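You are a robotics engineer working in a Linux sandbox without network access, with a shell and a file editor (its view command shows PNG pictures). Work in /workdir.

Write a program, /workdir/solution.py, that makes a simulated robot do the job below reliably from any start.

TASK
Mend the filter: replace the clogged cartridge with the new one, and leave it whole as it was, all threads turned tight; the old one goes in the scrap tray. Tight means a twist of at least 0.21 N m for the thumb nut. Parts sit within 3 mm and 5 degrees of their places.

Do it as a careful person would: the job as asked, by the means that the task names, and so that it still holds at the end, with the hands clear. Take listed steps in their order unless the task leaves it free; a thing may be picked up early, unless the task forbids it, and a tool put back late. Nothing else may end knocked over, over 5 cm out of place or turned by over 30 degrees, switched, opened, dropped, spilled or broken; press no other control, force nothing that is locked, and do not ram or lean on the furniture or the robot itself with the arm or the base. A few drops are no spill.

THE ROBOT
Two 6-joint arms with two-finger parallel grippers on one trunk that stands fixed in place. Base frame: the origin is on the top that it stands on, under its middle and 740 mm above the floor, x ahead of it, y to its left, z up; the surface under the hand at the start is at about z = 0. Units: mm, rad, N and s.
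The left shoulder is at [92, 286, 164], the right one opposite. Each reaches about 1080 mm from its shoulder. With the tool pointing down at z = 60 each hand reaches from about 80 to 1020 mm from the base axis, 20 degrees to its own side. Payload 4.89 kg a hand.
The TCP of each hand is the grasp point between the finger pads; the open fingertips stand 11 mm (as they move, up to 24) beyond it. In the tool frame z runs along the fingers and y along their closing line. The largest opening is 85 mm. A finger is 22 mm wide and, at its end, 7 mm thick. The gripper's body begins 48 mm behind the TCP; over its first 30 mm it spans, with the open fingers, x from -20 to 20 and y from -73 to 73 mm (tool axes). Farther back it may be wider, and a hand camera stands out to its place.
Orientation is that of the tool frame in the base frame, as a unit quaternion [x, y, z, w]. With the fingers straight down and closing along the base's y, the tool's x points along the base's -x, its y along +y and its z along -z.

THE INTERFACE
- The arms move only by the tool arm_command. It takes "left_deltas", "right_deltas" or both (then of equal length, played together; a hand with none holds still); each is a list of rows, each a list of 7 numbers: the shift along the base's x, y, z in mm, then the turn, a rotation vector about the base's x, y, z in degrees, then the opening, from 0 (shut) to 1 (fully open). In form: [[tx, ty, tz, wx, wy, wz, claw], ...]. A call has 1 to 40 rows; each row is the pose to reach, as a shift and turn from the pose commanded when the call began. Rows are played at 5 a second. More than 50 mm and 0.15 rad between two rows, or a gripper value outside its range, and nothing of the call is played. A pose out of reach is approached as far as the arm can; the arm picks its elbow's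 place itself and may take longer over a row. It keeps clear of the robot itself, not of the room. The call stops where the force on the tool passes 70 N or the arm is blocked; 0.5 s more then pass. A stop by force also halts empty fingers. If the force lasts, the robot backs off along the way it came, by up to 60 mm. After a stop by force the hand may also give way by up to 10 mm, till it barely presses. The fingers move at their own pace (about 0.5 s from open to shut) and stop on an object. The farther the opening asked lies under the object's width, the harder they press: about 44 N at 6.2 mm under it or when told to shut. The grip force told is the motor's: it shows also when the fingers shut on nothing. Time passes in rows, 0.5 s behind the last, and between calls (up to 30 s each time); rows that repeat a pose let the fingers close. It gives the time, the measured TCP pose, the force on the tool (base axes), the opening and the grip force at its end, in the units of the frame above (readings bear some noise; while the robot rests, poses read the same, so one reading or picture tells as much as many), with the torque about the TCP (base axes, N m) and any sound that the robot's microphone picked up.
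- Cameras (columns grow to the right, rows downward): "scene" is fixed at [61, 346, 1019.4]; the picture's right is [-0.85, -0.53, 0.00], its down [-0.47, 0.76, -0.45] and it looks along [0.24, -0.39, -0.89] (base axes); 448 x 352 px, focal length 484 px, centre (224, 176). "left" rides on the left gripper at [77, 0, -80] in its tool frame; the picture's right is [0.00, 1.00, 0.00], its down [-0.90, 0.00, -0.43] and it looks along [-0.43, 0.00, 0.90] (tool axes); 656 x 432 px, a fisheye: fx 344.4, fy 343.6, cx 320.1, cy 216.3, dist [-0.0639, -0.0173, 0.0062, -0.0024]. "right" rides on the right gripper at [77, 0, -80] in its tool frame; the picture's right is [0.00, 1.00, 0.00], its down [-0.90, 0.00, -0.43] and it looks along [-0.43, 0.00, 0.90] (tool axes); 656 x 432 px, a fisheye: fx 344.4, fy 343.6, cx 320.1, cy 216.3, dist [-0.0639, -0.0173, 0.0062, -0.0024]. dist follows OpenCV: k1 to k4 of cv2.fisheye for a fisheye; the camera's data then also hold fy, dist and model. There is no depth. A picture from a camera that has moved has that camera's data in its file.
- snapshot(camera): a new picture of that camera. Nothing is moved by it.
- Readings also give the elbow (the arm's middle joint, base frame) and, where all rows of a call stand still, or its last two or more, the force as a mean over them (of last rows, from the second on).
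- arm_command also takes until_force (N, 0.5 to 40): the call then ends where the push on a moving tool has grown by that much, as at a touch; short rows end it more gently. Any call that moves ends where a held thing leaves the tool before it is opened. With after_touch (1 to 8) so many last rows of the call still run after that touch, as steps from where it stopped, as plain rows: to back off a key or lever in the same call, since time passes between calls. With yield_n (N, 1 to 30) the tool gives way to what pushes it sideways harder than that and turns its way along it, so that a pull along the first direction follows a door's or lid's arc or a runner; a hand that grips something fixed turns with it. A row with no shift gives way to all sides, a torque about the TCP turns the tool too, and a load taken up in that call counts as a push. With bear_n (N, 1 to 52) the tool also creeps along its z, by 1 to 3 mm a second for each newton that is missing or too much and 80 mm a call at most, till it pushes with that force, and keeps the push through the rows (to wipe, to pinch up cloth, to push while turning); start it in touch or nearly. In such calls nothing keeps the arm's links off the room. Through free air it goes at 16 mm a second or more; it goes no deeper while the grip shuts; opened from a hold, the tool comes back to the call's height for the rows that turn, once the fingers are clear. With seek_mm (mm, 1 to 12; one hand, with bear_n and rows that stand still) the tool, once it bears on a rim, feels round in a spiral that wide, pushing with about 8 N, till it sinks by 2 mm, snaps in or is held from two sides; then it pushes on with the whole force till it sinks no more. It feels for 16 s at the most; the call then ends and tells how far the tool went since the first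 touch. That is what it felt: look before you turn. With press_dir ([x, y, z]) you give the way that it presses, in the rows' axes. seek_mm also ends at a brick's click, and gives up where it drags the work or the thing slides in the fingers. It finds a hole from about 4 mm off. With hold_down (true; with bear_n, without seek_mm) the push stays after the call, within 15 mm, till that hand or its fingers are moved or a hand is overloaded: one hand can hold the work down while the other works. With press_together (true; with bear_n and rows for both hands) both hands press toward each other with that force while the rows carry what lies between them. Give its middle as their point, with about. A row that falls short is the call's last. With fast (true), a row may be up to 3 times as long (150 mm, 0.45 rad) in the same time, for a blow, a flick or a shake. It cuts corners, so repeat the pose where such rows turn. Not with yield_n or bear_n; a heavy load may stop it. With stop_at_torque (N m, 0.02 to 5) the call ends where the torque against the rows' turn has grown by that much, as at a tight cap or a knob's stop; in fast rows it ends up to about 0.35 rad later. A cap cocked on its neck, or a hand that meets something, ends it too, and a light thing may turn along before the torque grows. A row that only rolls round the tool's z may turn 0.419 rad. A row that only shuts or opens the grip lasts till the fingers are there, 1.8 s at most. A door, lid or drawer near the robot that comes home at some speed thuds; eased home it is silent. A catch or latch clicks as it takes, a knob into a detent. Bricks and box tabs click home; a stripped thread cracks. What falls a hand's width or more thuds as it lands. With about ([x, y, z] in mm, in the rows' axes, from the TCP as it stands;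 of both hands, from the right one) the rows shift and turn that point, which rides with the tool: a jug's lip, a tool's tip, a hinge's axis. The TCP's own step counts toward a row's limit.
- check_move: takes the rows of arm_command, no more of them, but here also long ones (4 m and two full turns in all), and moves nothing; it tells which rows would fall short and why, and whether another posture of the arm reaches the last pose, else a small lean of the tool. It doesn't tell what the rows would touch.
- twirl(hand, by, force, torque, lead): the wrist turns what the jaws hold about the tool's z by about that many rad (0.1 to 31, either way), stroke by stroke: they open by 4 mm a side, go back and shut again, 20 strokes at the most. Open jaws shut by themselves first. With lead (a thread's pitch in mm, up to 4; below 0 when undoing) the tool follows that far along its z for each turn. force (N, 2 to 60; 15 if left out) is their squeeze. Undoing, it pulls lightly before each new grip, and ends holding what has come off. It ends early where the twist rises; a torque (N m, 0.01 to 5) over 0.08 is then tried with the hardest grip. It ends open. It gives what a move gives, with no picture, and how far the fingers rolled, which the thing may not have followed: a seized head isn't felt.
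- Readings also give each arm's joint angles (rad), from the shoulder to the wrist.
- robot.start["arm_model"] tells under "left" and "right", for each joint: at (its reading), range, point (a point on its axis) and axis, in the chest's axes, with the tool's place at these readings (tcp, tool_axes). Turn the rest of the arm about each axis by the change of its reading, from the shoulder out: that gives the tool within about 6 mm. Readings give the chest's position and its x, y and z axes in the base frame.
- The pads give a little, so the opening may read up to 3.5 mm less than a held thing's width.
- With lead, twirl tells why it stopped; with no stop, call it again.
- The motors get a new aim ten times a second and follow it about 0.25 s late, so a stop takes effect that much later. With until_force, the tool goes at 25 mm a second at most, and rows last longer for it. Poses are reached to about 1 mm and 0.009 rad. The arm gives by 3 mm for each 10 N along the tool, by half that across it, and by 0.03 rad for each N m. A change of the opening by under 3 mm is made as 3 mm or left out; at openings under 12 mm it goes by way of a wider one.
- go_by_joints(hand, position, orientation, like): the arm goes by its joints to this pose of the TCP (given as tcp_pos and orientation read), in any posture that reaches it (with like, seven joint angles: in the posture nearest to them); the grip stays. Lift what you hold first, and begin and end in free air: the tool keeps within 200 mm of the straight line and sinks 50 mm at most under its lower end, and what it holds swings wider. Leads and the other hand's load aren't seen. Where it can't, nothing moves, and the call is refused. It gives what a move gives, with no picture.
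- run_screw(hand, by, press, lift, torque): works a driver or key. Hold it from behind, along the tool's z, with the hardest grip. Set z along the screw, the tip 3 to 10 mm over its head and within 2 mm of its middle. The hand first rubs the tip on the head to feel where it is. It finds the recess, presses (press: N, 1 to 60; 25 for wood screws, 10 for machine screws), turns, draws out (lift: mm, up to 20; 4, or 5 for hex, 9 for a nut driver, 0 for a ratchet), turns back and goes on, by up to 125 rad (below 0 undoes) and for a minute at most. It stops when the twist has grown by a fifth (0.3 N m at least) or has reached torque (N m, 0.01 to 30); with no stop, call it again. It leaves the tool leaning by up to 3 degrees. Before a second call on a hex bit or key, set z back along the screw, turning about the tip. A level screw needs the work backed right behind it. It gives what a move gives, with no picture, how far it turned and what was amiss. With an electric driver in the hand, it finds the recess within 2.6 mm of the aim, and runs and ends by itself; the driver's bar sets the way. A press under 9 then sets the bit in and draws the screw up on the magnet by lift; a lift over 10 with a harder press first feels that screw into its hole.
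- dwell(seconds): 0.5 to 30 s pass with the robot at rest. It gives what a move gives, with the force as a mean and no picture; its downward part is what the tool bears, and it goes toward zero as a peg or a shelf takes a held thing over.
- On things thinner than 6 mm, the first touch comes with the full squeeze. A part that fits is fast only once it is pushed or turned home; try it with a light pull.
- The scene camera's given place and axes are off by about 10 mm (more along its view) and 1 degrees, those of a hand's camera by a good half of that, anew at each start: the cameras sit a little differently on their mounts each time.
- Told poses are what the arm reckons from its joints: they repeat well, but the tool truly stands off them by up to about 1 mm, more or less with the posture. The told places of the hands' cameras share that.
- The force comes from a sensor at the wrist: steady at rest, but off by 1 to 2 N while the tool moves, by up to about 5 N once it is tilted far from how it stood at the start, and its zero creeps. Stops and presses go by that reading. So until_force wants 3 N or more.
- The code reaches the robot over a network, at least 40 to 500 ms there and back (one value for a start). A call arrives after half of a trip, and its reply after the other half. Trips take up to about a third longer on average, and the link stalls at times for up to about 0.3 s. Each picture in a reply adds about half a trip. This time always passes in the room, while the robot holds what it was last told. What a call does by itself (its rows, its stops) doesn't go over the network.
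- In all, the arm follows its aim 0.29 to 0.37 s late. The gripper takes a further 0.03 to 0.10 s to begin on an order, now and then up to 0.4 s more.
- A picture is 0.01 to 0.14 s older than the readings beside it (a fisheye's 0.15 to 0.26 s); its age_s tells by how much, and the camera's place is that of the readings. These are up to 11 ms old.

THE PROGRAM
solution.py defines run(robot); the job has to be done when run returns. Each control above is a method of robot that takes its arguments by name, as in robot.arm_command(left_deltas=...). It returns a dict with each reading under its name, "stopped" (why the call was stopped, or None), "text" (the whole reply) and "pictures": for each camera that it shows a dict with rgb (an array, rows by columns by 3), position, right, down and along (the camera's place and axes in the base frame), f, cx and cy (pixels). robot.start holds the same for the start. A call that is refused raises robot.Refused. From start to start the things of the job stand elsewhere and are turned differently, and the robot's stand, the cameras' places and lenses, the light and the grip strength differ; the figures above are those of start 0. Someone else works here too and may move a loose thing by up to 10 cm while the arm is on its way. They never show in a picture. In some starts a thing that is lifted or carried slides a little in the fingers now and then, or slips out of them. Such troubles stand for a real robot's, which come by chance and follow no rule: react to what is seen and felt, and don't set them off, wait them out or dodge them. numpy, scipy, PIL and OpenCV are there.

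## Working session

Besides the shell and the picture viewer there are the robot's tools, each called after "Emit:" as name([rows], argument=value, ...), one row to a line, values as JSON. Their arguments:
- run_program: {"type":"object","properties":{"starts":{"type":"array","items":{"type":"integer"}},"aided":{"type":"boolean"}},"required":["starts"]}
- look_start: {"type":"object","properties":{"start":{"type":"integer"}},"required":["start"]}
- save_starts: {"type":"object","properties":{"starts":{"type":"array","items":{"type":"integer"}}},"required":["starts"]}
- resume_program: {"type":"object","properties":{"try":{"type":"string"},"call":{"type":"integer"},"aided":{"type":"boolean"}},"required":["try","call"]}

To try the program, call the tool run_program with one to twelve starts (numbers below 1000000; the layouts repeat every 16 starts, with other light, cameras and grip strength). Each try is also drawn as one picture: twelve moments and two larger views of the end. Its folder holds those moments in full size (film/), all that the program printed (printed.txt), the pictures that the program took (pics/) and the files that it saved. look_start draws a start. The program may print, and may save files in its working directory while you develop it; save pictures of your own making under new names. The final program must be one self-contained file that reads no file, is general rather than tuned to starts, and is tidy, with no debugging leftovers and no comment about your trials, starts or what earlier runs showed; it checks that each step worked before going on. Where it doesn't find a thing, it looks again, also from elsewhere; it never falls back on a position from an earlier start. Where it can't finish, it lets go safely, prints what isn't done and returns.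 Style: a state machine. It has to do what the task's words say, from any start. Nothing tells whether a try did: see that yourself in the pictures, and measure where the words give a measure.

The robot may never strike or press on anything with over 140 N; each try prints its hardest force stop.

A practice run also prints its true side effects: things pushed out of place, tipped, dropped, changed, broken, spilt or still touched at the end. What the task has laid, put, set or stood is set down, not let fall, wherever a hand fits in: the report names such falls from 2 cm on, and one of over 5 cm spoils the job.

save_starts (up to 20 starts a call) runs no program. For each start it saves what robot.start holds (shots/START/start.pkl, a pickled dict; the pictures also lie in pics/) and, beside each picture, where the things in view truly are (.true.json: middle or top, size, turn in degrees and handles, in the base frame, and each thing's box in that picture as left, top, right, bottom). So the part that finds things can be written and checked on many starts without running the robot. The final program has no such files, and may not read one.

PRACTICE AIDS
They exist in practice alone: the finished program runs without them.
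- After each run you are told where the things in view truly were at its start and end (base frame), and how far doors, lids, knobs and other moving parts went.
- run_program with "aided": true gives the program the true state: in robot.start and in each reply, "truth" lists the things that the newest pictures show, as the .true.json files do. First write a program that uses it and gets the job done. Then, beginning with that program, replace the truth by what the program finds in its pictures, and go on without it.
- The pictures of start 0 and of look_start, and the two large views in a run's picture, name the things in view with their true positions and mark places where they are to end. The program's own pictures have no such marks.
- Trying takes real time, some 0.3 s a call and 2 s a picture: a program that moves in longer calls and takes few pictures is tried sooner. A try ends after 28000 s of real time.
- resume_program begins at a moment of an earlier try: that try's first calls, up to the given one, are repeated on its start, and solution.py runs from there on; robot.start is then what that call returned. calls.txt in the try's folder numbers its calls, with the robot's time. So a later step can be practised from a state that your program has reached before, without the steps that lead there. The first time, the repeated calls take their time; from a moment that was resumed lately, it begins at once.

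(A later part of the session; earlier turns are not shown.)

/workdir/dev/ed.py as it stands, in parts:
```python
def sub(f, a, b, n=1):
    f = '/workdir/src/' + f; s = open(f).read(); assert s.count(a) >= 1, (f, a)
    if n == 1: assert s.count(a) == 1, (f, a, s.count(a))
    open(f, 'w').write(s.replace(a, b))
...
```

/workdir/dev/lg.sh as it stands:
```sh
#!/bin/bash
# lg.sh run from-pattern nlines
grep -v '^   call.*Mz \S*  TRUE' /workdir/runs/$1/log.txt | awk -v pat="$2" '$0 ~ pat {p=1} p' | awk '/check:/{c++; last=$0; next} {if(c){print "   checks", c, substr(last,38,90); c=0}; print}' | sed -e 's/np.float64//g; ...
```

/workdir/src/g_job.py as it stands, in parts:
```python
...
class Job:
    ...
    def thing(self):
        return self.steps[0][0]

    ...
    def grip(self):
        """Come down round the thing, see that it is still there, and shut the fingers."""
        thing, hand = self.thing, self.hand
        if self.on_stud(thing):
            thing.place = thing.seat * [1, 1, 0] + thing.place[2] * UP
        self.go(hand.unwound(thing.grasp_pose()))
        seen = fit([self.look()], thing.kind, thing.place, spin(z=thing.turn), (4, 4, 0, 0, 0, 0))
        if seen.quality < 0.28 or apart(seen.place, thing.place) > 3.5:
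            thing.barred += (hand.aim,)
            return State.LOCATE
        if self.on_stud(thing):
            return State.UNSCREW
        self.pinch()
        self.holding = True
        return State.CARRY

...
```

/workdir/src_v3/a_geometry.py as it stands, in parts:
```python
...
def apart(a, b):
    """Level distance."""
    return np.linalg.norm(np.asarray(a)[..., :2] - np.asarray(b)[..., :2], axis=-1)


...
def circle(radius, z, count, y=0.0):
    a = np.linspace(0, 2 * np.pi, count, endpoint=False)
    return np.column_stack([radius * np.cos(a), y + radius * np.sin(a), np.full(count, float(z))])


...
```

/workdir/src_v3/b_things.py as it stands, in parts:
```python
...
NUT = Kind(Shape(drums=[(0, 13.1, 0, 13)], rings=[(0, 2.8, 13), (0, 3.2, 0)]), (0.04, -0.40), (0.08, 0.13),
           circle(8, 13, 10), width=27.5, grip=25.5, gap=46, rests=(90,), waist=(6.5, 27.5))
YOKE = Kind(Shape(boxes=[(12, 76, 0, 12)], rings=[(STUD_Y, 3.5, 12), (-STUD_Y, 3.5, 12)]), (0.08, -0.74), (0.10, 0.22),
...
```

```bash
cd /workdir && dev/lg.sh 019_start8 'INJECT left thumb' 70 180; cat dev/runs.py
```

```text
 INJECT left thumb nut Pose(place=([360.7, 387.6, 156.6]), yaw=(42.416697596137915), pitch=-115, gap=85.0)
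 call 51 t 133.3 tcp [361.1, 387.7, 156.9] open 85.1 F [-4.5, 1.1, -2.1] Mz 0.43 heard: thud TRUE [377.0, 403.0] z-4.0 tilt 90 yaw -49.0
RECOVER left thumb nut/TABLE t=136.2 call=52 aim=[360.7 387.6 156.6] yaw=42 pitch=-115 place=[309.6 157.1 185. ] tip=0.0 turn=45
SEARCH left thumb nut/TABLE t=140.8 call=54 aim=[360.7 387.6 368.3] yaw=42 pitch=-115 place=[309.6 157.1 185. ] tip=0.0 turn=45
 spot#57 left thumb nut True [377.9 403.5 0. ] tip 90 turn 43 TRUE [377.0, 403.0] z-4.0 tilt 90 yaw -49.0
LOCATE left thumb nut/TABLE t=145.8 call=57 aim=[360.7 387.6 368.3] yaw=20 pitch=0 place=[377.9 403.5 0. ] tip=90 turn=43
 fit#61 90 [377.3 403.4 0. ] h 43 d=[-0.5 -0.2 0. ] lean 0.0 q 0.39 tint 0.89 TRUE [377.0, 403.0] z-4.0 tilt 90 yaw -49.0
 fit#61 90 [377.3 403.4 0.4] h 42 d=[-0.1 0. 0.4] lean 0.4 q 0.40 tint 0.89 TRUE [377.0, 403.0] z-4.0 tilt 90 yaw -49.0
GRIP left thumb nut/TABLE t=156.9 call=61 aim=[392.4 417.2 94. ] yaw=43 pitch=-60 place=[377.3 403.4 0. ] tip=90 turn=43
 fit#64 90 [377.6 403.2 0. ] h 43 d=[ 0.3 -0.2 0. ] lean 0.0 q 0.26 tint 0.83 TRUE [377.0, 403.0] z-4.0 tilt 90 yaw -49.0
LOCATE left thumb nut/TABLE t=161.9 call=64 aim=[392. 416.9 24. ] yaw=43 pitch=-60 place=[377.3 403.4 0. ] tip=90 turn=43
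 fit#69 90 [377.6 403.3 0. ] h 42 d=[ 0.3 -0. 0. ] lean 0.0 q 0.45 tint 0.92 TRUE [377.0, 403.0] z-4.0 tilt 90 yaw -49.0
 fit#69 90 [377.4 403.3 -0. ] h 42 d=[-0.3 -0. -0. ] lean 0.6 q 0.47 tint 0.92 TRUE [377.0, 403.0] z-4.0 tilt 90 yaw -49.0
GRIP left thumb nut/TABLE t=175.8 call=69 aim=[390. 415.1 97.2] yaw=43 pitch=-40 place=[377.6 403.3 0. ] tip=90 turn=42
 fit#72 90 [378. 403.1 0. ] h 42 d=[ 0.3 -0.2 0. ] lean 0.0 q 0.31 tint 0.97 TRUE [377.0, 403.0] z-4.0 tilt 90 yaw -49.0
CARRY left thumb nut/TABLE t=182.3 call=73 aim=[390.4 414.9 27.2] yaw=42 pitch=-40 place=[377.6 403.3 0. ] tip=90 turn=42
 fit#78 90 [352.2 263.5 222.7] h 45 d=[-0.2 -0.2 -0.7] lean 0.7 q 0.09 tint 0.95 TRUE [352.0, 264.0] z219.0 tilt 90 yaw -46.0
 fit#78 90 [352.4 263.8 223. ] h 45 d=[ 0.1 0. -0.4] lean 0.0 q 0.06 tint 0.95 TRUE [352.0, 264.0] z219.0 tilt 90 yaw -46.0
 bare 1.00
 landing (([352., 264., 0.]), (45.0)) regrip False -> PUT_DOWN
PUT_DOWN left thumb nut/TABLE t=189.8 call=78 aim=[364.2 276.2 250.1] yaw=45 pitch=-40 place=[377.6 403.3 0. ] tip=90 turn=42
 call 80 t 200.8 tcp [364.5, 275.5, 26.9] open 27.1 F [-2.5, 1.0, -0.6] Mz 0.22 stopped in row 30 (left hand): the force on the tool changed by as much as was asked; the commanded 
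 fit#81 90 [352.4 263.4 1.1] h 45 d=[0.1 0.1 1.4] lean 1.2 q 0.00 tint 0.91 TRUE [352.0, 263.0] z-2.0 tilt 90 yaw -45.0
 fit#81 90 [352.6 263.5 0.3] h 45 d=[0.3 0.2 0.7] lean 0.0 q 0.00 tint 0.91 TRUE [352.0, 263.0] z-2.0 tilt 90 yaw -45.0
LOCATE left thumb nut/TABLE t=202.5 call=82 aim=[364.2 276.2 26.9] yaw=45 pitch=-40 place=[352. 264. 0.] tip=90 turn=45
 fit#87 90 [350.5 262.2 0. ] h 45 d=[-1.5 -1.8 0. ] lean 0.0 q 0.39 tint 0.57 TRUE [352.0, 263.0] z-3.0 tilt 90 yaw -45.0
 fit#87 90 [351.1 262.7 0.6] h 45 d=[0.6 0.4 0.6] lean 0.8 q 0.44 tint 0.56 TRUE [352.0, 263.0] z-3.0 tilt 90 yaw -45.0
GRIP left thumb nut/TABLE t=220.1 call=87 aim=[363. 275. 98.4] yaw=-135 pitch=30 place=[350.5 262.2 0. ] tip=90 turn=45
 fit#90 90 [350.2 261.5 0. ] h 45 d=[-0.3 -0.7 0. ] lean 0.0 q 0.37 tint 0.29 TRUE [352.0, 263.0] z-3.0 tilt 90 yaw -45.0
CARRY left thumb nut/TABLE t=226.7 call=91 aim=[361.4 273.2 28.4] yaw=-135 pitch=30 place=[350.5 262.2 0. ] tip=90 turn=45
 fit#95 nut [381.2 336.4 228.6] h -150 d=[0.3 0.2 0.6] lean 0.1 q 0.43 tint 1.00 TRUE [381.0, 337.0] z229.0 tilt 180 yaw 105.0
 fit#95 nut [381.2 336.4 228.6] h -150 d=[0.2 0.2 0.5] lean 0.0 q 0.44 tint 1.00 TRUE [381.0, 337.0] z229.0 tilt 180 yaw 105.0
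 bare 1.00
 landing (([380., 336., 0.]), (-150.0)) regrip True -> PUT_DOWN
PUT_DOWN left thumb nut/TABLE t=237.6 call=95 aim=[393.3 343.7 249.9] yaw=30 pitch=-60 place=[350.5 262.2 0. ] tip=0 turn=45
 call 97 t 248.8 tcp [392.9, 343.8, 21.5] open 26.7 F [-3.6, 0.9, 0.8] Mz 0.31 stopped in row 30 (left hand): the force on the tool changed by as much as was asked; the commanded p
 fit#98 nut [380.1 336.5 0.8] h -150 d=[0.4 0.4 1.3] lean 0.1 q 0.46 tint 0.99 TRUE [380.0, 337.0] z1.0 tilt 180 yaw 105.0
 fit#98 nut [380. 336.5 0.8] h -150 d=[0.4 0.4 1.3] lean 0.0 q 0.46 tint 0.99 TRUE [380.0, 337.0] z1.0 tilt 180 yaw 105.0
LOCATE left thumb nut/TABLE t=250.5 call=99 aim=[393.3 343.7 21.5] yaw=30 pitch=-60 place=[380. 336. 0.] tip=0 turn=-150
 fit#104 nut [379.9 335.9 0. ] h -135 d=[-0.1 -0.1 0. ] lean 0.0 q 0.60 tint 0.99 TRUE [380.0, 336.0] z0.0 tilt 180 yaw 105.0
 fit#104 nut [379.7 335.8 -0.7] h -135 d=[-0.2 -0.2 -0.7] lean 0.3 q 0.60 tint 0.99 TRUE [380.0, 336.0] z0.0 tilt 180 yaw 105.0
NEXT_STEP left thumb nut/TABLE t=267.5 call=104 aim=[380. 336. 95.5] yaw=-135 pitch=0 place=[379.9 335.9 0. ] tip=0.0 turn=-135
LOCATE right thumb nut/TABLE t=270.2 call=105 aim=[380. 336. 238.4] yaw=-135 pitch=0 place=[309.7 33.1 185. ] tip=0.0 turn=45
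 fit#108 nut [309.6 32.6 185. ] h 45 d=[-0.1 -0.4 0. ] lean 0.0 q 0.70 tint 0.97 TRUE [310.0, 33.0] z184.0 tilt 0 yaw -90.0
 fit#108 nut [309.7 32.6 184.9] h 45 d=[ 0.1 -0. -0.1] lean 0.4 q 0.69 tint 0.97 TRUE [310.0, 33.0] z184.0 tilt 0 yaw -90.0
GRIP right thumb nut/TABLE t=276.6 call=108 aim=[309.7 33.1 280.5] yaw=45 pitch=0 place=[309.6 32.6 185. ] tip=0.0 turn=45
 fit#110 nut [309.4 32.8 185. ] h 45 d=[-0.4 -0.3 0. ] lean 0.0 q 0.68 tint 0.90 TRUE [310.0, 33.0] z184.0 tilt 0 yaw -90.0
UNSCREW right thumb nut/TABLE t=280.4 call=110 aim=[309.7 33.1 210.5] yaw=45 pitch=0 place=[309.7 33.1 185. ] tip=0.0 turn=45
CARRY right thumb nut/TABLE t=355.8 call=131 aim=[309.7 33.1 219.4] yaw=125 pitch=0 place=[309.7 33.1 185. ] tip=0.0 turn=45
 fit#135 nut [347.3 -79.8 214.1] h -30 d=[-0.3 0.2 0.7] lean 0.2 q 0.65 tint 0.89 TRUE [348.0, -80.0] z213.0 tilt 0 yaw -98.0
 fit#135 nut [347.4 -79.8 214. ] h -30 d=[-0.2 0.2 0.6] lean 0.0 q 0.64 tint 0.89 TRUE [348.0, -80.0] z213.0 tilt 0 yaw -98.0
 bare 1.00
 landing (([348., -80., 0.]), (-30.0)) regrip False -> PUT_DOWN
PUT_DOWN right thumb nut/TABLE t=363.2 call=135 aim=[348. -80. 239.5] yaw=-30 pitch=0 place=[309.7 33.1 185. ] tip=0.0 turn=45
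 call 137 t 373.8 tcp [347.9, -80.3, 25.5] open 27.7 F [-0.1, -0.7, 2.0] Mz 0.01 stopped in row 29 (left hand): the force on the tool changed by as much as was asked; the commanded
 fit#138 nut [347.6 -80.1 0.7] h -30 d=[-0.3 0.2 0.7] lean 0.2 q 0.67 tint 0.78 TRUE [348.0, -80.0] z0.0 tilt 0 yaw -98.0
 fit#138 nut [347.8 -80.2 0.6] h -30 d=[-0.1 0.1 0.6] lean 0.0 q 0.66 tint 0.78 TRUE [348.0, -80.0] z0.0 tilt 0 yaw -98.0
LOCATE right thumb nut/TABLE t=375.5 call=139 aim=[348. -80. 25.5] yaw=-30 pitch=0 place=[348. -80. 0.] tip=0.0 turn=-30
 fit#142 nut [347.9 -80.3 0. ] h -30 d=[-0.1 -0.3 0. ] lean 0.0 q 0.74 tint 0.96 TRUE [348.0, -80.0] z0.0 tilt 0 yaw -98.0
 fit#142 nut [348.1 -80.4 -0.4] h -30 d=[ 0.2 -0.1 -0.4] lean 0.4 q 0.74 tint 0.96 TRUE [348.0, -80.0] z0.0 tilt 0 yaw -98.0
NEXT_STEP right thumb nut/TABLE t=377.6 call=142 aim=[348. -80. 95.2] yaw=-30 pitch=0 place=[347.9 -80.3 0. ] tip=0.0 turn=-30
LOCATE yoke/TABLE t=380.2 call=143 aim=[348. -80. 238.4] yaw=-30 pitch=0 place=[309.7 95.1 173. ] tip=0.0 turn=0
 fit#146 yoke [310. 95.2 173. ] h 0 d=[0.3 0.1 0. ] lean 0.0 q 0.85 tint 0.96 TRUE [310.0, 95.0] z173.0 tilt 0 yaw -90.0
 fit#146 yoke [310. 95.3 173.6] h 0 d=[-0. 0.1 0.6] lean 0.4 q 0.85 tint 0.96 TRUE [310.0, 95.0] z173.0 tilt 0 yaw -90.0
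GRIP yoke/TABLE t=383.3 call=146 aim=[309.7 95.1 268. ] yaw=-90 pitch=0 place=[310. 95.2 173. ] tip=0.0 turn=0
 fit#149 yoke [310.1 95.4 173. ] h 0 d=[0.1 0.2 0. ] lean 0.0 q 0.75 tint 0.87 TRUE [310.0, 95.0] z173.0 tilt 0 yaw -90.0
CARRY yoke/TABLE t=390.1 call=150 aim=[310. 95.2 198. ] yaw=-90 pitch=0 place=[310. 95.2 173. ] tip=0.0 turn=0
 fit#154 yoke [151.8 96.5 213.6] h 0 d=[ 0.2 0.3 -0.4] lean 0.0 q 0.74 tint 0.77 TRUE [152.0, 96.0] z213.0 tilt 0 yaw -90.0
 fit#154 yoke [151.7 96. 213.4] h -0 d=[ 0.1 -0.2 -0.6] lean 0.0 q 0.74 tint 0.77 TRUE [152.0, 96.0] z213.0 tilt 0 yaw -90.0
 bare 1.00
from core import *
def views(run, pick=lambda m: True):
    d = f'/workdir/runs/{run}/'
    M = pickle.load(open(d + 'meta.pkl', 'rb')); files = sorted(glob.glob(d + 'pics/*_left.png'))[1:]
    assert len(files) == len(M), (len(files), len(M))
    import json
    def pic(m, f): return dict(m['lens'], rgb=cv2.imread(f)[:, :, ::-1].copy())
    cam = Camera(pic(M[0], files[0]), M[0]['pos'], Rotation.from_quat(M[0]['quat']).as_matrix())
    cam.mount = pickle.load(open(d + 'gauge.pkl', 'rb'))[0]
    for m, f in list(zip(M, files))[:4]: View(cam, pic(m, f), m['pos'], m['opening'])
    out = []
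    for m, f in zip(M, files):
        if pick(m):
            v = View(cam, pic(m, f), m['pos'], m['opening']); v.m = m; v.truth = m['truth']; v.file = f; out.append(v)
    return out
def crop(v, p, half=40, scale=4):
    u = v.project(np.array(p, float)[None])[0]; im = cv2.getRectSubPix(np.ascontiguousarray(v.picture['rgb'][:, :, ::-1]), (2 * half, 2 * half), tuple(map(float, u)))
    return np.ascontiguousarray(cv2.resize(im, None, fx=scale, fy=scale, interpolation=cv2.INTER_CUBIC)[::-1, ::-1])
```

```bash
cd /workdir && cat > /tmp/e2.py <<'EOF'
import sys; sys.path.insert(0,'/workdir/dev')
from ed import *
sub('b_things.py', '''circle(8, 13, 10), width=27.5, grip=25.5, gap=46, rests=(90,), waist=(6.5, 27.5))''',
 '''circle(8, 13, 10), width=27.5, grip=25.5, gap=46, rests=(90,), waist=(6.5, 27.5),
           flank=((0.04, -0.40), (0.10, 0.17)))''')
sub('g_job.py', '''        if seen.quality < 0.28 or apart(seen.place, thing.place) > 3.5:''', '''        if seen.quality < (0.2 if thing.tip else 0.28) or apart(seen.place, thing.place) > 3.5:''')
EOF
python3 /tmp/e2.py && dev/build.sh dev && cat dev/sum.py
```

```text
1443 solution.py
import sys, re, glob, numpy as np
for d in sorted(glob.glob(f'/workdir/runs/{sys.argv[1]}_start*')):
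    L = open(d + '/log.txt').read().split('\n'); state = ''; out = []; tw = []; last = None
    for i, l in enumerate(L):
        if l[:1].isupper():
            if state.startswith('TIGHTEN') and mz: tw.append(f"{len(mz)-8}:{np.mean(mz[-4:-1])-np.mean(mz[2:6]):.2f}")
            state = l.split(' t=')[0]; mz = []
        elif l.startswith('   call') and state.startswith('TIGHTEN'): mz.append(float(re.search(r'Mz (\S+)', l).group(1)))
        elif 'seek' in l.lower() or 'spiral' in l: out.append('seek ' + state)
        elif l.startswith('   fit') and state.startswith(('CARRY', 'PUT_DOWN')) and 'tray' not in l and not L[i+1].startswith('   fit#' + l.split('#')[1].split()[0] + ' ' + l.split()[1]):
            dd = np.array(re.search(r'd=\[(.*?)\]', l).group(1).split(), float); q = float(re.search(r' q (\S+)', l).group(1)); ln = float(re.search(r'lean (\S+)', l).group(1))
            if abs(dd).max() > 2.3 or q < 0.36 or ln > 0: out.append(f"{state.split('/')[0][:14]} d={dd} q{q} lean{ln}")
        elif l.startswith('   check:'): out.append('check')
        elif 'regrip True' in l: out.append('regrip ' + state)
    print(d.split('/')[-1], 'tight', tw, '|', '; '.join(out))
```

Emit:
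run_program(starts=[109,118,122,123,124,125,126,127,128,129,130,131], aided=true)

```text
start 109: the program ran to its end; ended at 1189 s after 583 calls; force stops 0; side effects: none; picture: runs/020_start109/film.png
truly, at the start (base frame, mm): new cartridge middle [248.0, -81.0, 40.0], turned 156.0 degrees; blue filter bell middle [310.0, 95.0, 98.0], turned -90.0 degrees; yellow yoke middle [310.0, 95.0, 179.0], turned -90.0 degrees; thumb nut middle [310.0, 157.0, 191.0], turned -90.0 degrees; thumb nut middle [310.0, 33.0, 191.0], turned -90.0 degrees; scrap tray top [372.0, -180.0, 4.0], turned -109.0 degrees; filter leaflet middle [587.0, -17.0, 133.0], turned -83.0 degrees; scrap tray middle [372.0, -180.0, 15.0], turned -109.0 degrees; green bottle middle [335.0, -370.0, 64.0], turned -87.0 degrees
truly, at the end (base frame, mm): blue filter bell middle [311.0, 96.0, 98.0], turned -176.0 degrees; yellow yoke middle [310.0, 96.0, 178.0], turned -90.0 degrees; thumb nut middle [310.0, 157.0, 191.0], turned -113.0 degrees; thumb nut middle [310.0, 33.0, 191.0], turned -148.0 degrees; clogged cartridge middle [373.0, -180.0, 44.0], turned -90.0 degrees; scrap tray top [372.0, -180.0, 4.0], turned -109.0 degrees; red bottle middle [330.0, -460.0, 64.0], turned -84.0 degrees; green bottle middle [335.0, -370.0, 64.0], turned -87.0 degrees; blue bottle middle [235.0, -460.0, 64.0], turned -94.0 degrees; yellow bottle middle [240.0, -370.0, 64.0], turned -99.0 degrees; filter leaflet middle [587.0, -17.0, 133.0], turned -83.0 degrees; bottle leaflet middle [579.0, -705.0, 133.0], turned -90.0 degrees
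T left thumb nut TABLE carry SLIP [342. 234. 239.]
T yoke TABLE carry SLIP [310.  94. 239.]
T bell TABLE put_down SLIP [125.  95. 172.]
T screen TABLE carry SLIP [310.  95. 266.]
.. screen put_down -> CARRY
.. screen put_down -> CARRY
T screen TABLE put_down SLIP [500. 364. 250.]
T bell SEAT carry SLIP [262.  94. 367.]
T right thumb nut SEAT carry SLIP [184.  -3. 146.]
The filter is mended.

start 118: the program ran to its end; ended at 950 s after 448 calls; force stops 0; side effects: none; picture: runs/020_start118/film.png
truly, at the start (base frame, mm): new cartridge middle [426.0, -29.0, 40.0], turned -171.0 degrees; blue filter bell middle [310.0, 95.0, 98.0], turned -90.0 degrees; yellow yoke middle [310.0, 95.0, 179.0], turned -90.0 degrees; thumb nut middle [310.0, 157.0, 191.0], turned -90.0 degrees; thumb nut middle [310.0, 33.0, 191.0], turned -90.0 degrees; scrap tray top [343.0, -162.0, 4.0], turned -54.0 degrees; filter leaflet middle [606.0, 172.0, 133.0], turned -93.0 degrees; scrap tray middle [343.0, -162.0, 15.0], turned -54.0 degrees
truly, at the end (base frame, mm): blue filter bell middle [311.0, 95.0, 98.0], turned 151.0 degrees; yellow yoke middle [311.0, 95.0, 178.0], turned -90.0 degrees; thumb nut middle [310.0, 157.0, 191.0], turned -156.0 degrees; thumb nut middle [310.0, 33.0, 191.0], turned -143.0 degrees; clogged cartridge middle [342.0, -162.0, 44.0], turned -90.0 degrees; scrap tray top [343.0, -162.0, 4.0], turned -54.0 degrees; red bottle middle [330.0, -460.0, 64.0], turned -84.0 degrees; green bottle middle [335.0, -370.0, 64.0], turned -87.0 degrees; blue bottle middle [235.0, -460.0, 64.0], turned -94.0 degrees; yellow bottle middle [240.0, -370.0, 64.0], turned -99.0 degrees; bottle leaflet middle [579.0, -705.0, 133.0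], turned -90.0 degrees; filter leaflet middle [606.0, 172.0, 133.0], turned -93.0 degrees
T end cap TABLE put_down SLIP [436. 208. 173.]
The filter is mended.

start 122: the program ran to its end; ended at 1115 s after 450 calls; force stops 0; side effects: none; picture: runs/020_start122/film.png
truly, at the start (base frame, mm): new cartridge middle [266.0, -73.0, 40.0], turned 44.0 degrees; blue filter bell middle [310.0, 95.0, 98.0], turned -90.0 degrees; yellow yoke middle [310.0, 95.0, 179.0], turned -90.0 degrees; thumb nut middle [310.0, 157.0, 191.0], turned -90.0 degrees; thumb nut middle [310.0, 33.0, 191.0], turned -90.0 degrees; scrap tray top [397.0, -223.0, 4.0], turned -62.0 degrees; filter leaflet middle [593.0, 0.0, 133.0], turned -89.0 degrees; scrap tray middle [397.0, -223.0, 15.0], turned -62.0 degrees; green bottle middle [335.0, -370.0, 64.0], turned -87.0 degrees
truly, at the end (base frame, mm): blue filter bell middle [310.0, 96.0, 98.0], turned 151.0 degrees; yellow yoke middle [310.0, 94.0, 179.0], turned -89.0 degrees; thumb nut middle [310.0, 157.0, 191.0], turned -157.0 degrees; thumb nut middle [310.0, 33.0, 191.0], turned -105.0 degrees; clogged cartridge middle [398.0, -223.0, 44.0], turned -90.0 degrees; scrap tray top [397.0, -223.0, 4.0], turned -62.0 degrees; red bottle middle [330.0, -460.0, 64.0], turned -84.0 degrees; green bottle middle [335.0, -370.0, 64.0], turned -87.0 degrees; blue bottle middle [235.0, -460.0, 64.0], turned -94.0 degrees; yellow bottle middle [240.0, -370.0, 64.0], turned -99.0 degrees; filter leaflet middle [593.0, 0.0, 133.0], turned -89.0 degrees; bottle leaflet middle [579.0, -705.0, 133.0], turned -90.0 degrees
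The filter is mended.

start 123: the program ran to its end; ended at 960 s after 446 calls; force stops 0; side effects: none; picture: runs/020_start123/film.png
truly, at the start (base frame, mm): new cartridge middle [206.0, 249.0, 40.0], turned -80.0 degrees; blue filter bell middle [310.0, 95.0, 98.0], turned -90.0 degrees; yellow yoke middle [310.0, 95.0, 179.0], turned -90.0 degrees; thumb nut middle [310.0, 157.0, 191.0], turned -90.0 degrees; thumb nut middle [310.0, 33.0, 191.0], turned -90.0 degrees; scrap tray top [331.0, -115.0, 4.0], turned -77.0 degrees; filter leaflet middle [604.0, 167.0, 133.0], turned -98.0 degrees
truly, at the end (base frame, mm): blue filter bell middle [310.0, 95.0, 98.0], turned 150.0 degrees; yellow yoke middle [310.0, 95.0, 178.0], turned -89.0 degrees; thumb nut middle [310.0, 157.0, 191.0], turned -113.0 degrees; thumb nut middle [310.0, 33.0, 191.0], turned -137.0 degrees; clogged cartridge middle [331.0, -115.0, 44.0], turned -90.0 degrees; scrap tray top [331.0, -115.0, 4.0], turned -77.0 degrees; red bottle middle [330.0, -460.0, 64.0], turned -84.0 degrees; green bottle middle [335.0, -370.0, 64.0], turned -87.0 degrees; blue bottle middle [235.0, -460.0, 64.0], turned -94.0 degrees; yellow bottle middle [240.0, -370.0, 64.0], turned -99.0 degrees; bottle leaflet middle [579.0, -705.0, 133.0], turned -90.0 degrees; filter leaflet middle [604.0, 167.0, 133.0], turned -98.0 degrees; scrap tray middle [331.0, -115.0, 15.0], turned -77.0 degrees
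The filter is mended.

start 124: the program ran to its end; ended at 972 s after 448 calls; force stops 0; side effects: none; picture: runs/020_start124/film.png
truly, at the start (base frame, mm): new cartridge middle [122.0, 5.0, 40.0], turned -131.0 degrees; blue filter bell middle [310.0, 95.0, 98.0], turned -90.0 degrees; yellow yoke middle [310.0, 95.0, 179.0], turned -90.0 degrees; thumb nut middle [310.0, 157.0, 191.0], turned -90.0 degrees; thumb nut middle [310.0, 33.0, 191.0], turned -90.0 degrees; scrap tray top [330.0, -140.0, 4.0], turned -165.0 degrees; filter leaflet middle [548.0, -34.0, 133.0], turned -83.0 degrees; scrap tray middle [330.0, -140.0, 15.0], turned -165.0 degrees; green bottle middle [335.0, -370.0, 64.0], turned -87.0 degrees
truly, at the end (base frame, mm): blue filter bell middle [310.0, 95.0, 98.0], turned 150.0 degrees; yellow yoke middle [311.0, 96.0, 178.0], turned -90.0 degrees; thumb nut middle [310.0, 157.0, 191.0], turned -157.0 degrees; thumb nut middle [310.0, 33.0, 191.0], turned -135.0 degrees; clogged cartridge middle [331.0, -139.0, 44.0], turned -90.0 degrees; scrap tray top [330.0, -140.0, 4.0], turned -165.0 degrees; red bottle middle [330.0, -460.0, 64.0], turned -84.0 degrees; green bottle middle [335.0, -370.0, 64.0], turned -87.0 degrees; blue bottle middle [235.0, -460.0, 64.0], turned -94.0 degrees; filter leaflet middle [548.0, -34.0, 133.0], turned -83.0 degrees; yellow bottle middle [240.0, -370.0, 64.0], turned -99.0 degrees; bottle leaflet middle [579.0, -705.0, 133.0], turned -90.0 degrees
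The filter is mended.

start 125: the program ran to its end; ended at 1053 s after 444 calls; force stops 0; side effects: none; picture: runs/020_start125/film.png
truly, at the start (base frame, mm): new cartridge middle [248.0, -81.0, 40.0], turned 156.0 degrees; blue filter bell middle [310.0, 95.0, 98.0], turned -90.0 degrees; yellow yoke middle [310.0, 95.0, 179.0], turned -90.0 degrees; thumb nut middle [310.0, 157.0, 191.0], turned -90.0 degrees; thumb nut middle [310.0, 33.0, 191.0], turned -90.0 degrees; scrap tray top [372.0, -180.0, 4.0], turned -109.0 degrees; filter leaflet middle [587.0, -17.0, 133.0], turned -83.0 degrees; scrap tray middle [372.0, -180.0, 15.0], turned -109.0 degrees; green bottle middle [335.0, -370.0, 64.0], turned -87.0 degrees; red bottle middle [330.0, -460.0, 64.0], turned -84.0 degrees; yellow bottle middle [240.0, -370.0, 64.0], turned -99.0 degrees
truly, at the end (base frame, mm): blue filter bell middle [310.0, 95.0, 98.0], turned 151.0 degrees; yellow yoke middle [310.0, 95.0, 179.0], turned -90.0 degrees; thumb nut middle [310.0, 157.0, 191.0], turned -144.0 degrees; thumb nut middle [310.0, 33.0, 191.0], turned -135.0 degrees; clogged cartridge middle [373.0, -179.0, 44.0], turned -90.0 degrees; scrap tray top [372.0, -180.0, 4.0], turned -109.0 degrees; red bottle middle [330.0, -460.0, 64.0], turned -84.0 degrees; green bottle middle [335.0, -370.0, 64.0], turned -87.0 degrees; blue bottle middle [235.0, -460.0, 64.0], turned -94.0 degrees; yellow bottle middle [240.0, -370.0, 64.0], turned -99.0 degrees; filter leaflet middle [587.0, -17.0, 133.0], turned -83.0 degrees; bottle leaflet middle [579.0, -705.0, 133.0], turned -90.0 degrees
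The filter is mended.

start 126: the program ran to its end; ended at 979 s after 460 calls; force stops 0; side effects: none; picture: runs/020_start126/film.png
truly, at the start (base frame, mm): new cartridge middle [177.0, 188.0, 40.0], turned 142.0 degrees; blue filter bell middle [310.0, 145.0, 98.0], turned -90.0 degrees; yellow yoke middle [310.0, 145.0, 179.0], turned -90.0 degrees; thumb nut middle [310.0, 207.0, 191.0], turned -90.0 degrees; thumb nut middle [310.0, 83.0, 191.0], turned -90.0 degrees; scrap tray top [384.0, -22.0, 4.0], turned -84.0 degrees; green bottle middle [335.0, -320.0, 64.0], turned -87.0 degrees; red bottle middle [330.0, -410.0, 64.0], turned -84.0 degrees; yellow bottle middle [240.0, -320.0, 64.0], turned -99.0 degrees
truly, at the end (base frame, mm): blue filter bell middle [310.0, 144.0, 98.0], turned -90.0 degrees; yellow yoke middle [310.0, 145.0, 179.0], turned -90.0 degrees; thumb nut middle [310.0, 207.0, 191.0], turned -124.0 degrees; thumb nut middle [310.0, 83.0, 191.0], turned -158.0 degrees; clogged cartridge middle [383.0, -24.0, 44.0], turned -75.0 degrees; scrap tray top [384.0, -22.0, 4.0], turned -84.0 degrees; red bottle middle [330.0, -410.0, 64.0], turned -84.0 degrees; green bottle middle [335.0, -320.0, 64.0], turned -87.0 degrees; bottle leaflet middle [579.0, -655.0, 133.0], turned -90.0 degrees; blue bottle middle [235.0, -410.0, 64.0], turned -94.0 degrees; filter leaflet middle [595.0, 111.0, 133.0], turned -92.0 degrees; scrap tray middle [384.0, -22.0, 15.0], turned -84.0 degrees; yellow bottle middle [240.0, -320.0, 64.0], turned -99.0 degrees
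T yoke SEAT carry SLIP [177. -53.  94.]
The filter is mended.

start 127: the program ran to its end; ended at 983 s after 470 calls; force stops 0; side effects: none; picture: runs/020_start127/film.png
truly, at the start (base frame, mm): new cartridge middle [393.0, -16.0, 40.0], turned -45.0 degrees; blue filter bell middle [310.0, 145.0, 98.0], turned -90.0 degrees; yellow yoke middle [310.0, 145.0, 179.0], turned -90.0 degrees; thumb nut middle [310.0, 207.0, 191.0], turned -90.0 degrees; thumb nut middle [310.0, 83.0, 191.0], turned -90.0 degrees; scrap tray top [244.0, -86.0, 4.0], turned -135.0 degrees; filter leaflet middle [584.0, 240.0, 133.0], turned -80.0 degrees; green bottle middle [335.0, -320.0, 64.0], turned -87.0 degrees; red bottle middle [330.0, -410.0, 64.0], turned -84.0 degrees; yellow bottle middle [240.0, -320.0, 64.0], turned -99.0 degrees; blue bottle middle [235.0, -410.0, 64.0], turned -94.0 degrees
truly, at the end (base frame, mm): blue filter bell middle [309.0, 145.0, 98.0], turned -171.0 degrees; yellow yoke middle [310.0, 145.0, 178.0], turned -90.0 degrees; thumb nut middle [310.0, 207.0, 191.0], turned -43.0 degrees; thumb nut middle [310.0, 83.0, 191.0], turned -128.0 degrees; clogged cartridge middle [242.0, -86.0, 44.0], turned -90.0 degrees; scrap tray top [244.0, -86.0, 4.0], turned -135.0 degrees; red bottle middle [330.0, -410.0, 64.0], turned -84.0 degrees; bottle leaflet middle [579.0, -655.0, 133.0], turned -90.0 degrees; green bottle middle [335.0, -320.0, 64.0], turned -87.0 degrees; blue bottle middle [235.0, -410.0, 64.0], turned -94.0 degrees; filter leaflet middle [584.0, 240.0, 133.0], turned -80.0 degrees; yellow bottle middle [240.0, -320.0, 64.0], turned -99.0 degrees
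T left thumb nut TABLE carry SLIP [337. 249. 239.]
.. end cap grip -> LOCATE
The filter is mended.

start 128: the program ran to its end; ended at 945 s after 442 calls; force stops 0; side effects: none; picture: runs/020_start128/film.png
truly, at the start (base frame, mm): new cartridge middle [206.0, 170.0, 40.0], turned -67.0 degrees; blue filter bell middle [310.0, 95.0, 98.0], turned -90.0 degrees; yellow yoke middle [310.0, 95.0, 179.0], turned -90.0 degrees; thumb nut middle [310.0, 157.0, 191.0], turned -90.0 degrees; thumb nut middle [310.0, 33.0, 191.0], turned -90.0 degrees; scrap tray top [238.0, -102.0, 4.0], turned -79.0 degrees; filter leaflet middle [621.0, 53.0, 133.0], turned -90.0 degrees; scrap tray middle [238.0, -102.0, 15.0], turned -79.0 degrees; green bottle middle [335.0, -370.0, 64.0], turned -87.0 degrees
truly, at the end (base frame, mm): blue filter bell middle [310.0, 96.0, 98.0], turned 150.0 degrees; yellow yoke middle [311.0, 95.0, 178.0], turned -90.0 degrees; thumb nut middle [310.0, 157.0, 191.0], turned -113.0 degrees; thumb nut middle [310.0, 33.0, 191.0], turned -105.0 degrees; clogged cartridge middle [238.0, -102.0, 44.0], turned -90.0 degrees; scrap tray top [238.0, -102.0, 4.0], turned -79.0 degrees; red bottle middle [330.0, -460.0, 64.0], turned -84.0 degrees; green bottle middle [335.0, -370.0, 64.0], turned -87.0 degrees; blue bottle middle [235.0, -460.0, 64.0], turned -94.0 degrees; yellow bottle middle [240.0, -370.0, 64.0], turned -99.0 degrees; bottle leaflet middle [579.0, -705.0, 133.0], turned -90.0 degrees; filter leaflet middle [621.0, 53.0, 133.0], turned -90.0 degrees; scrap tray middle [238.0, -102.0, 15.0], turned -79.0 degrees
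The filter is mended.

start 129: the program ran to its end; ended at 1047 s after 484 calls; force stops 0; side effects: none; picture: runs/020_start129/film.png
truly, at the start (base frame, mm): new cartridge middle [266.0, -130.0, 40.0], turned -146.0 degrees; blue filter bell middle [310.0, 95.0, 98.0], turned -90.0 degrees; yellow yoke middle [310.0, 95.0, 179.0], turned -90.0 degrees; thumb nut middle [310.0, 157.0, 191.0], turned -90.0 degrees; thumb nut middle [310.0, 33.0, 191.0], turned -90.0 degrees; scrap tray top [394.0, -230.0, 4.0], turned -83.0 degrees; filter leaflet middle [634.0, 76.0, 133.0], turned -89.0 degrees; scrap tray middle [394.0, -230.0, 15.0], turned -83.0 degrees; green bottle middle [335.0, -370.0, 64.0], turned -87.0 degrees; red bottle middle [330.0, -460.0, 64.0], turned -84.0 degrees; yellow bottle middle [240.0, -370.0, 64.0], turned -99.0 degrees
truly, at the end (base frame, mm): blue filter bell middle [311.0, 95.0, 98.0], turned 153.0 degrees; yellow yoke middle [311.0, 95.0, 179.0], turned -90.0 degrees; thumb nut middle [310.0, 157.0, 191.0], turned -142.0 degrees; thumb nut middle [310.0, 33.0, 191.0], turned 144.0 degrees; clogged cartridge middle [392.0, -229.0, 44.0], turned -90.0 degrees; scrap tray top [394.0, -230.0, 4.0], turned -83.0 degrees; red bottle middle [330.0, -460.0, 64.0], turned -84.0 degrees; green bottle middle [335.0, -370.0, 64.0], turned -87.0 degrees; blue bottle middle [235.0, -460.0, 64.0], turned -94.0 degrees; yellow bottle middle [240.0, -370.0, 64.0], turned -99.0 degrees; bottle leaflet middle [579.0, -705.0, 133.0], turned -90.0 degrees; filter leaflet middle [634.0, 76.0, 133.0], turned -89.0 degrees
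T screen TABLE carry SLIP [132.  97. 348.]
.. end cap put_down -> CARRY
.. left thumb nut grip -> LOCATE
The filter is mended.

start 130: the program ran to its end; ended at 1109 s after 448 calls; force stops 0; side effects: none; picture: runs/020_start130/film.png
truly, at the start (base frame, mm): new cartridge middle [169.0, -31.0, 40.0], turned 118.0 degrees; blue filter bell middle [310.0, 95.0, 98.0], turned -90.0 degrees; yellow yoke middle [310.0, 95.0, 179.0], turned -90.0 degrees; thumb nut middle [310.0, 157.0, 191.0], turned -90.0 degrees; thumb nut middle [310.0, 33.0, 191.0], turned -90.0 degrees; scrap tray top [369.0, -100.0, 4.0], turned -108.0 degrees; filter leaflet middle [562.0, 9.0, 133.0], turned -89.0 degrees; scrap tray middle [369.0, -100.0, 15.0], turned -108.0 degrees
truly, at the end (base frame, mm): blue filter bell middle [311.0, 94.0, 98.0], turned -89.0 degrees; yellow yoke middle [311.0, 95.0, 178.0], turned -90.0 degrees; thumb nut middle [310.0, 157.0, 191.0], turned -128.0 degrees; thumb nut middle [310.0, 33.0, 191.0], turned -134.0 degrees; clogged cartridge middle [370.0, -100.0, 44.0], turned -90.0 degrees; scrap tray top [369.0, -100.0, 4.0], turned -108.0 degrees; red bottle middle [330.0, -460.0, 64.0], turned -84.0 degrees; green bottle middle [335.0, -370.0, 64.0], turned -87.0 degrees; filter leaflet middle [562.0, 9.0, 133.0], turned -89.0 degrees; blue bottle middle [235.0, -460.0, 64.0], turned -94.0 degrees; yellow bottle middle [240.0, -370.0, 64.0], turned -99.0 degrees; bottle leaflet middle [579.0, -705.0, 133.0], turned -90.0 degrees; scrap tray middle [369.0, -100.0, 15.0], turned -108.0 degrees
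The filter is mended.

start 131: the program ran to its end; ended at 871 s after 403 calls; force stops 0; side effects: none; picture: runs/020_start131/film.png
truly, at the start (base frame, mm): new cartridge middle [223.0, -113.0, 40.0], turned 161.0 degrees; blue filter bell middle [310.0, 95.0, 98.0], turned -90.0 degrees; yellow yoke middle [310.0, 95.0, 179.0], turned -90.0 degrees; thumb nut middle [310.0, 157.0, 191.0], turned -90.0 degrees; thumb nut middle [310.0, 33.0, 191.0], turned -90.0 degrees; scrap tray top [352.0, -100.0, 4.0], turned 6.0 degrees; filter leaflet middle [617.0, -12.0, 133.0], turned -85.0 degrees; scrap tray middle [352.0, -100.0, 15.0], turned 6.0 degrees; green bottle middle [335.0, -370.0, 64.0], turned -87.0 degrees
truly, at the end (base frame, mm): new cartridge middle [311.0, 94.0, 64.0], turned -169.0 degrees; red end cap middle [311.0, 95.0, 115.0], turned 120.0 degrees; steel screen middle [452.0, 26.0, 62.0], turned 172.0 degrees; blue filter bell middle [123.0, 89.0, 74.0], turned -180.0 degrees; yellow yoke middle [431.0, 272.0, 6.0], turned -90.0 degrees; thumb nut middle [348.0, 252.0, 7.0], turned -136.0 degrees; thumb nut middle [192.0, -20.0, 7.0], turned -112.0 degrees; clogged cartridge middle [350.0, -100.0, 44.0], turned -90.0 degrees; scrap tray top [352.0, -100.0, 4.0], turned 6.0 degrees; filter leaflet middle [607.0, -10.0, 133.0], turned -83.0 degrees; scrap tray middle [352.0, -100.0, 15.0], turned 6.0 degrees; red bottle middle [330.0, -460.0, 64.0], turned -84.0 degrees; green bottle middle [335.0, -370.0, 64.0], turned -87.0 degrees; blue bottle middle [235.0, -460.0, 64.0], turned -94.0 degrees; yellow bottle middle [240.0, -370.0, 64.0], turned -99.0 degrees; bottle leaflet middle [579.0, -705.0,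 133.0], turned -90.0 degrees
T screen SEAT carry SLIP [573. 344. 266.]
.. screen make_room -> SEARCH
.. screen make_room -> SEARCH
.. screen make_room -> SEARCH
.. screen make_room -> SEARCH
.. screen make_room -> SEARCH
.. screen make_room -> SEARCH
.. screen make_room -> SEARCH
.. screen make_room -> SEARCH
.. screen make_room -> SEARCH
.. screen make_room -> SEARCH
T screen SEAT search the screen is nowhere to be seen [ 370. -130.  380.]
.. screen make_room -> SEARCH
.. screen make_room -> SEARCH
.. screen make_room -> SEARCH
.. screen put_down -> CARRY
.. screen put_down -> CARRY
.. screen put_down -> CARRY
T screen SEAT grip the hand met something on its way to the screen [454.  30. 145.]
T screen SEAT grip the hand met something on its way to the screen [457.  27. 145.]
T screen SEAT grip the hand met something on its way to the screen [458.  22. 145.]
T screen SEAT grip the hand met something on its way to the screen [455.  20. 145.]
T screen SEAT grip the hand met something on its way to the screen [451.  22. 145.]
Stopped: the hand met something on its way to the screen.
Not done: the screen isn't fitted.
Not done: the bell isn't fitted.
Not done: the yoke isn't fitted.
Not done: the right thumb nut isn't fitted.
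Not done: the left thumb nut isn't fitted.
Not done: the right thumb nut isn't turned tight.
Not done: the left thumb nut isn't turned tight.
Not done: the clogged cartridge isn't put in the scrap tray.
```

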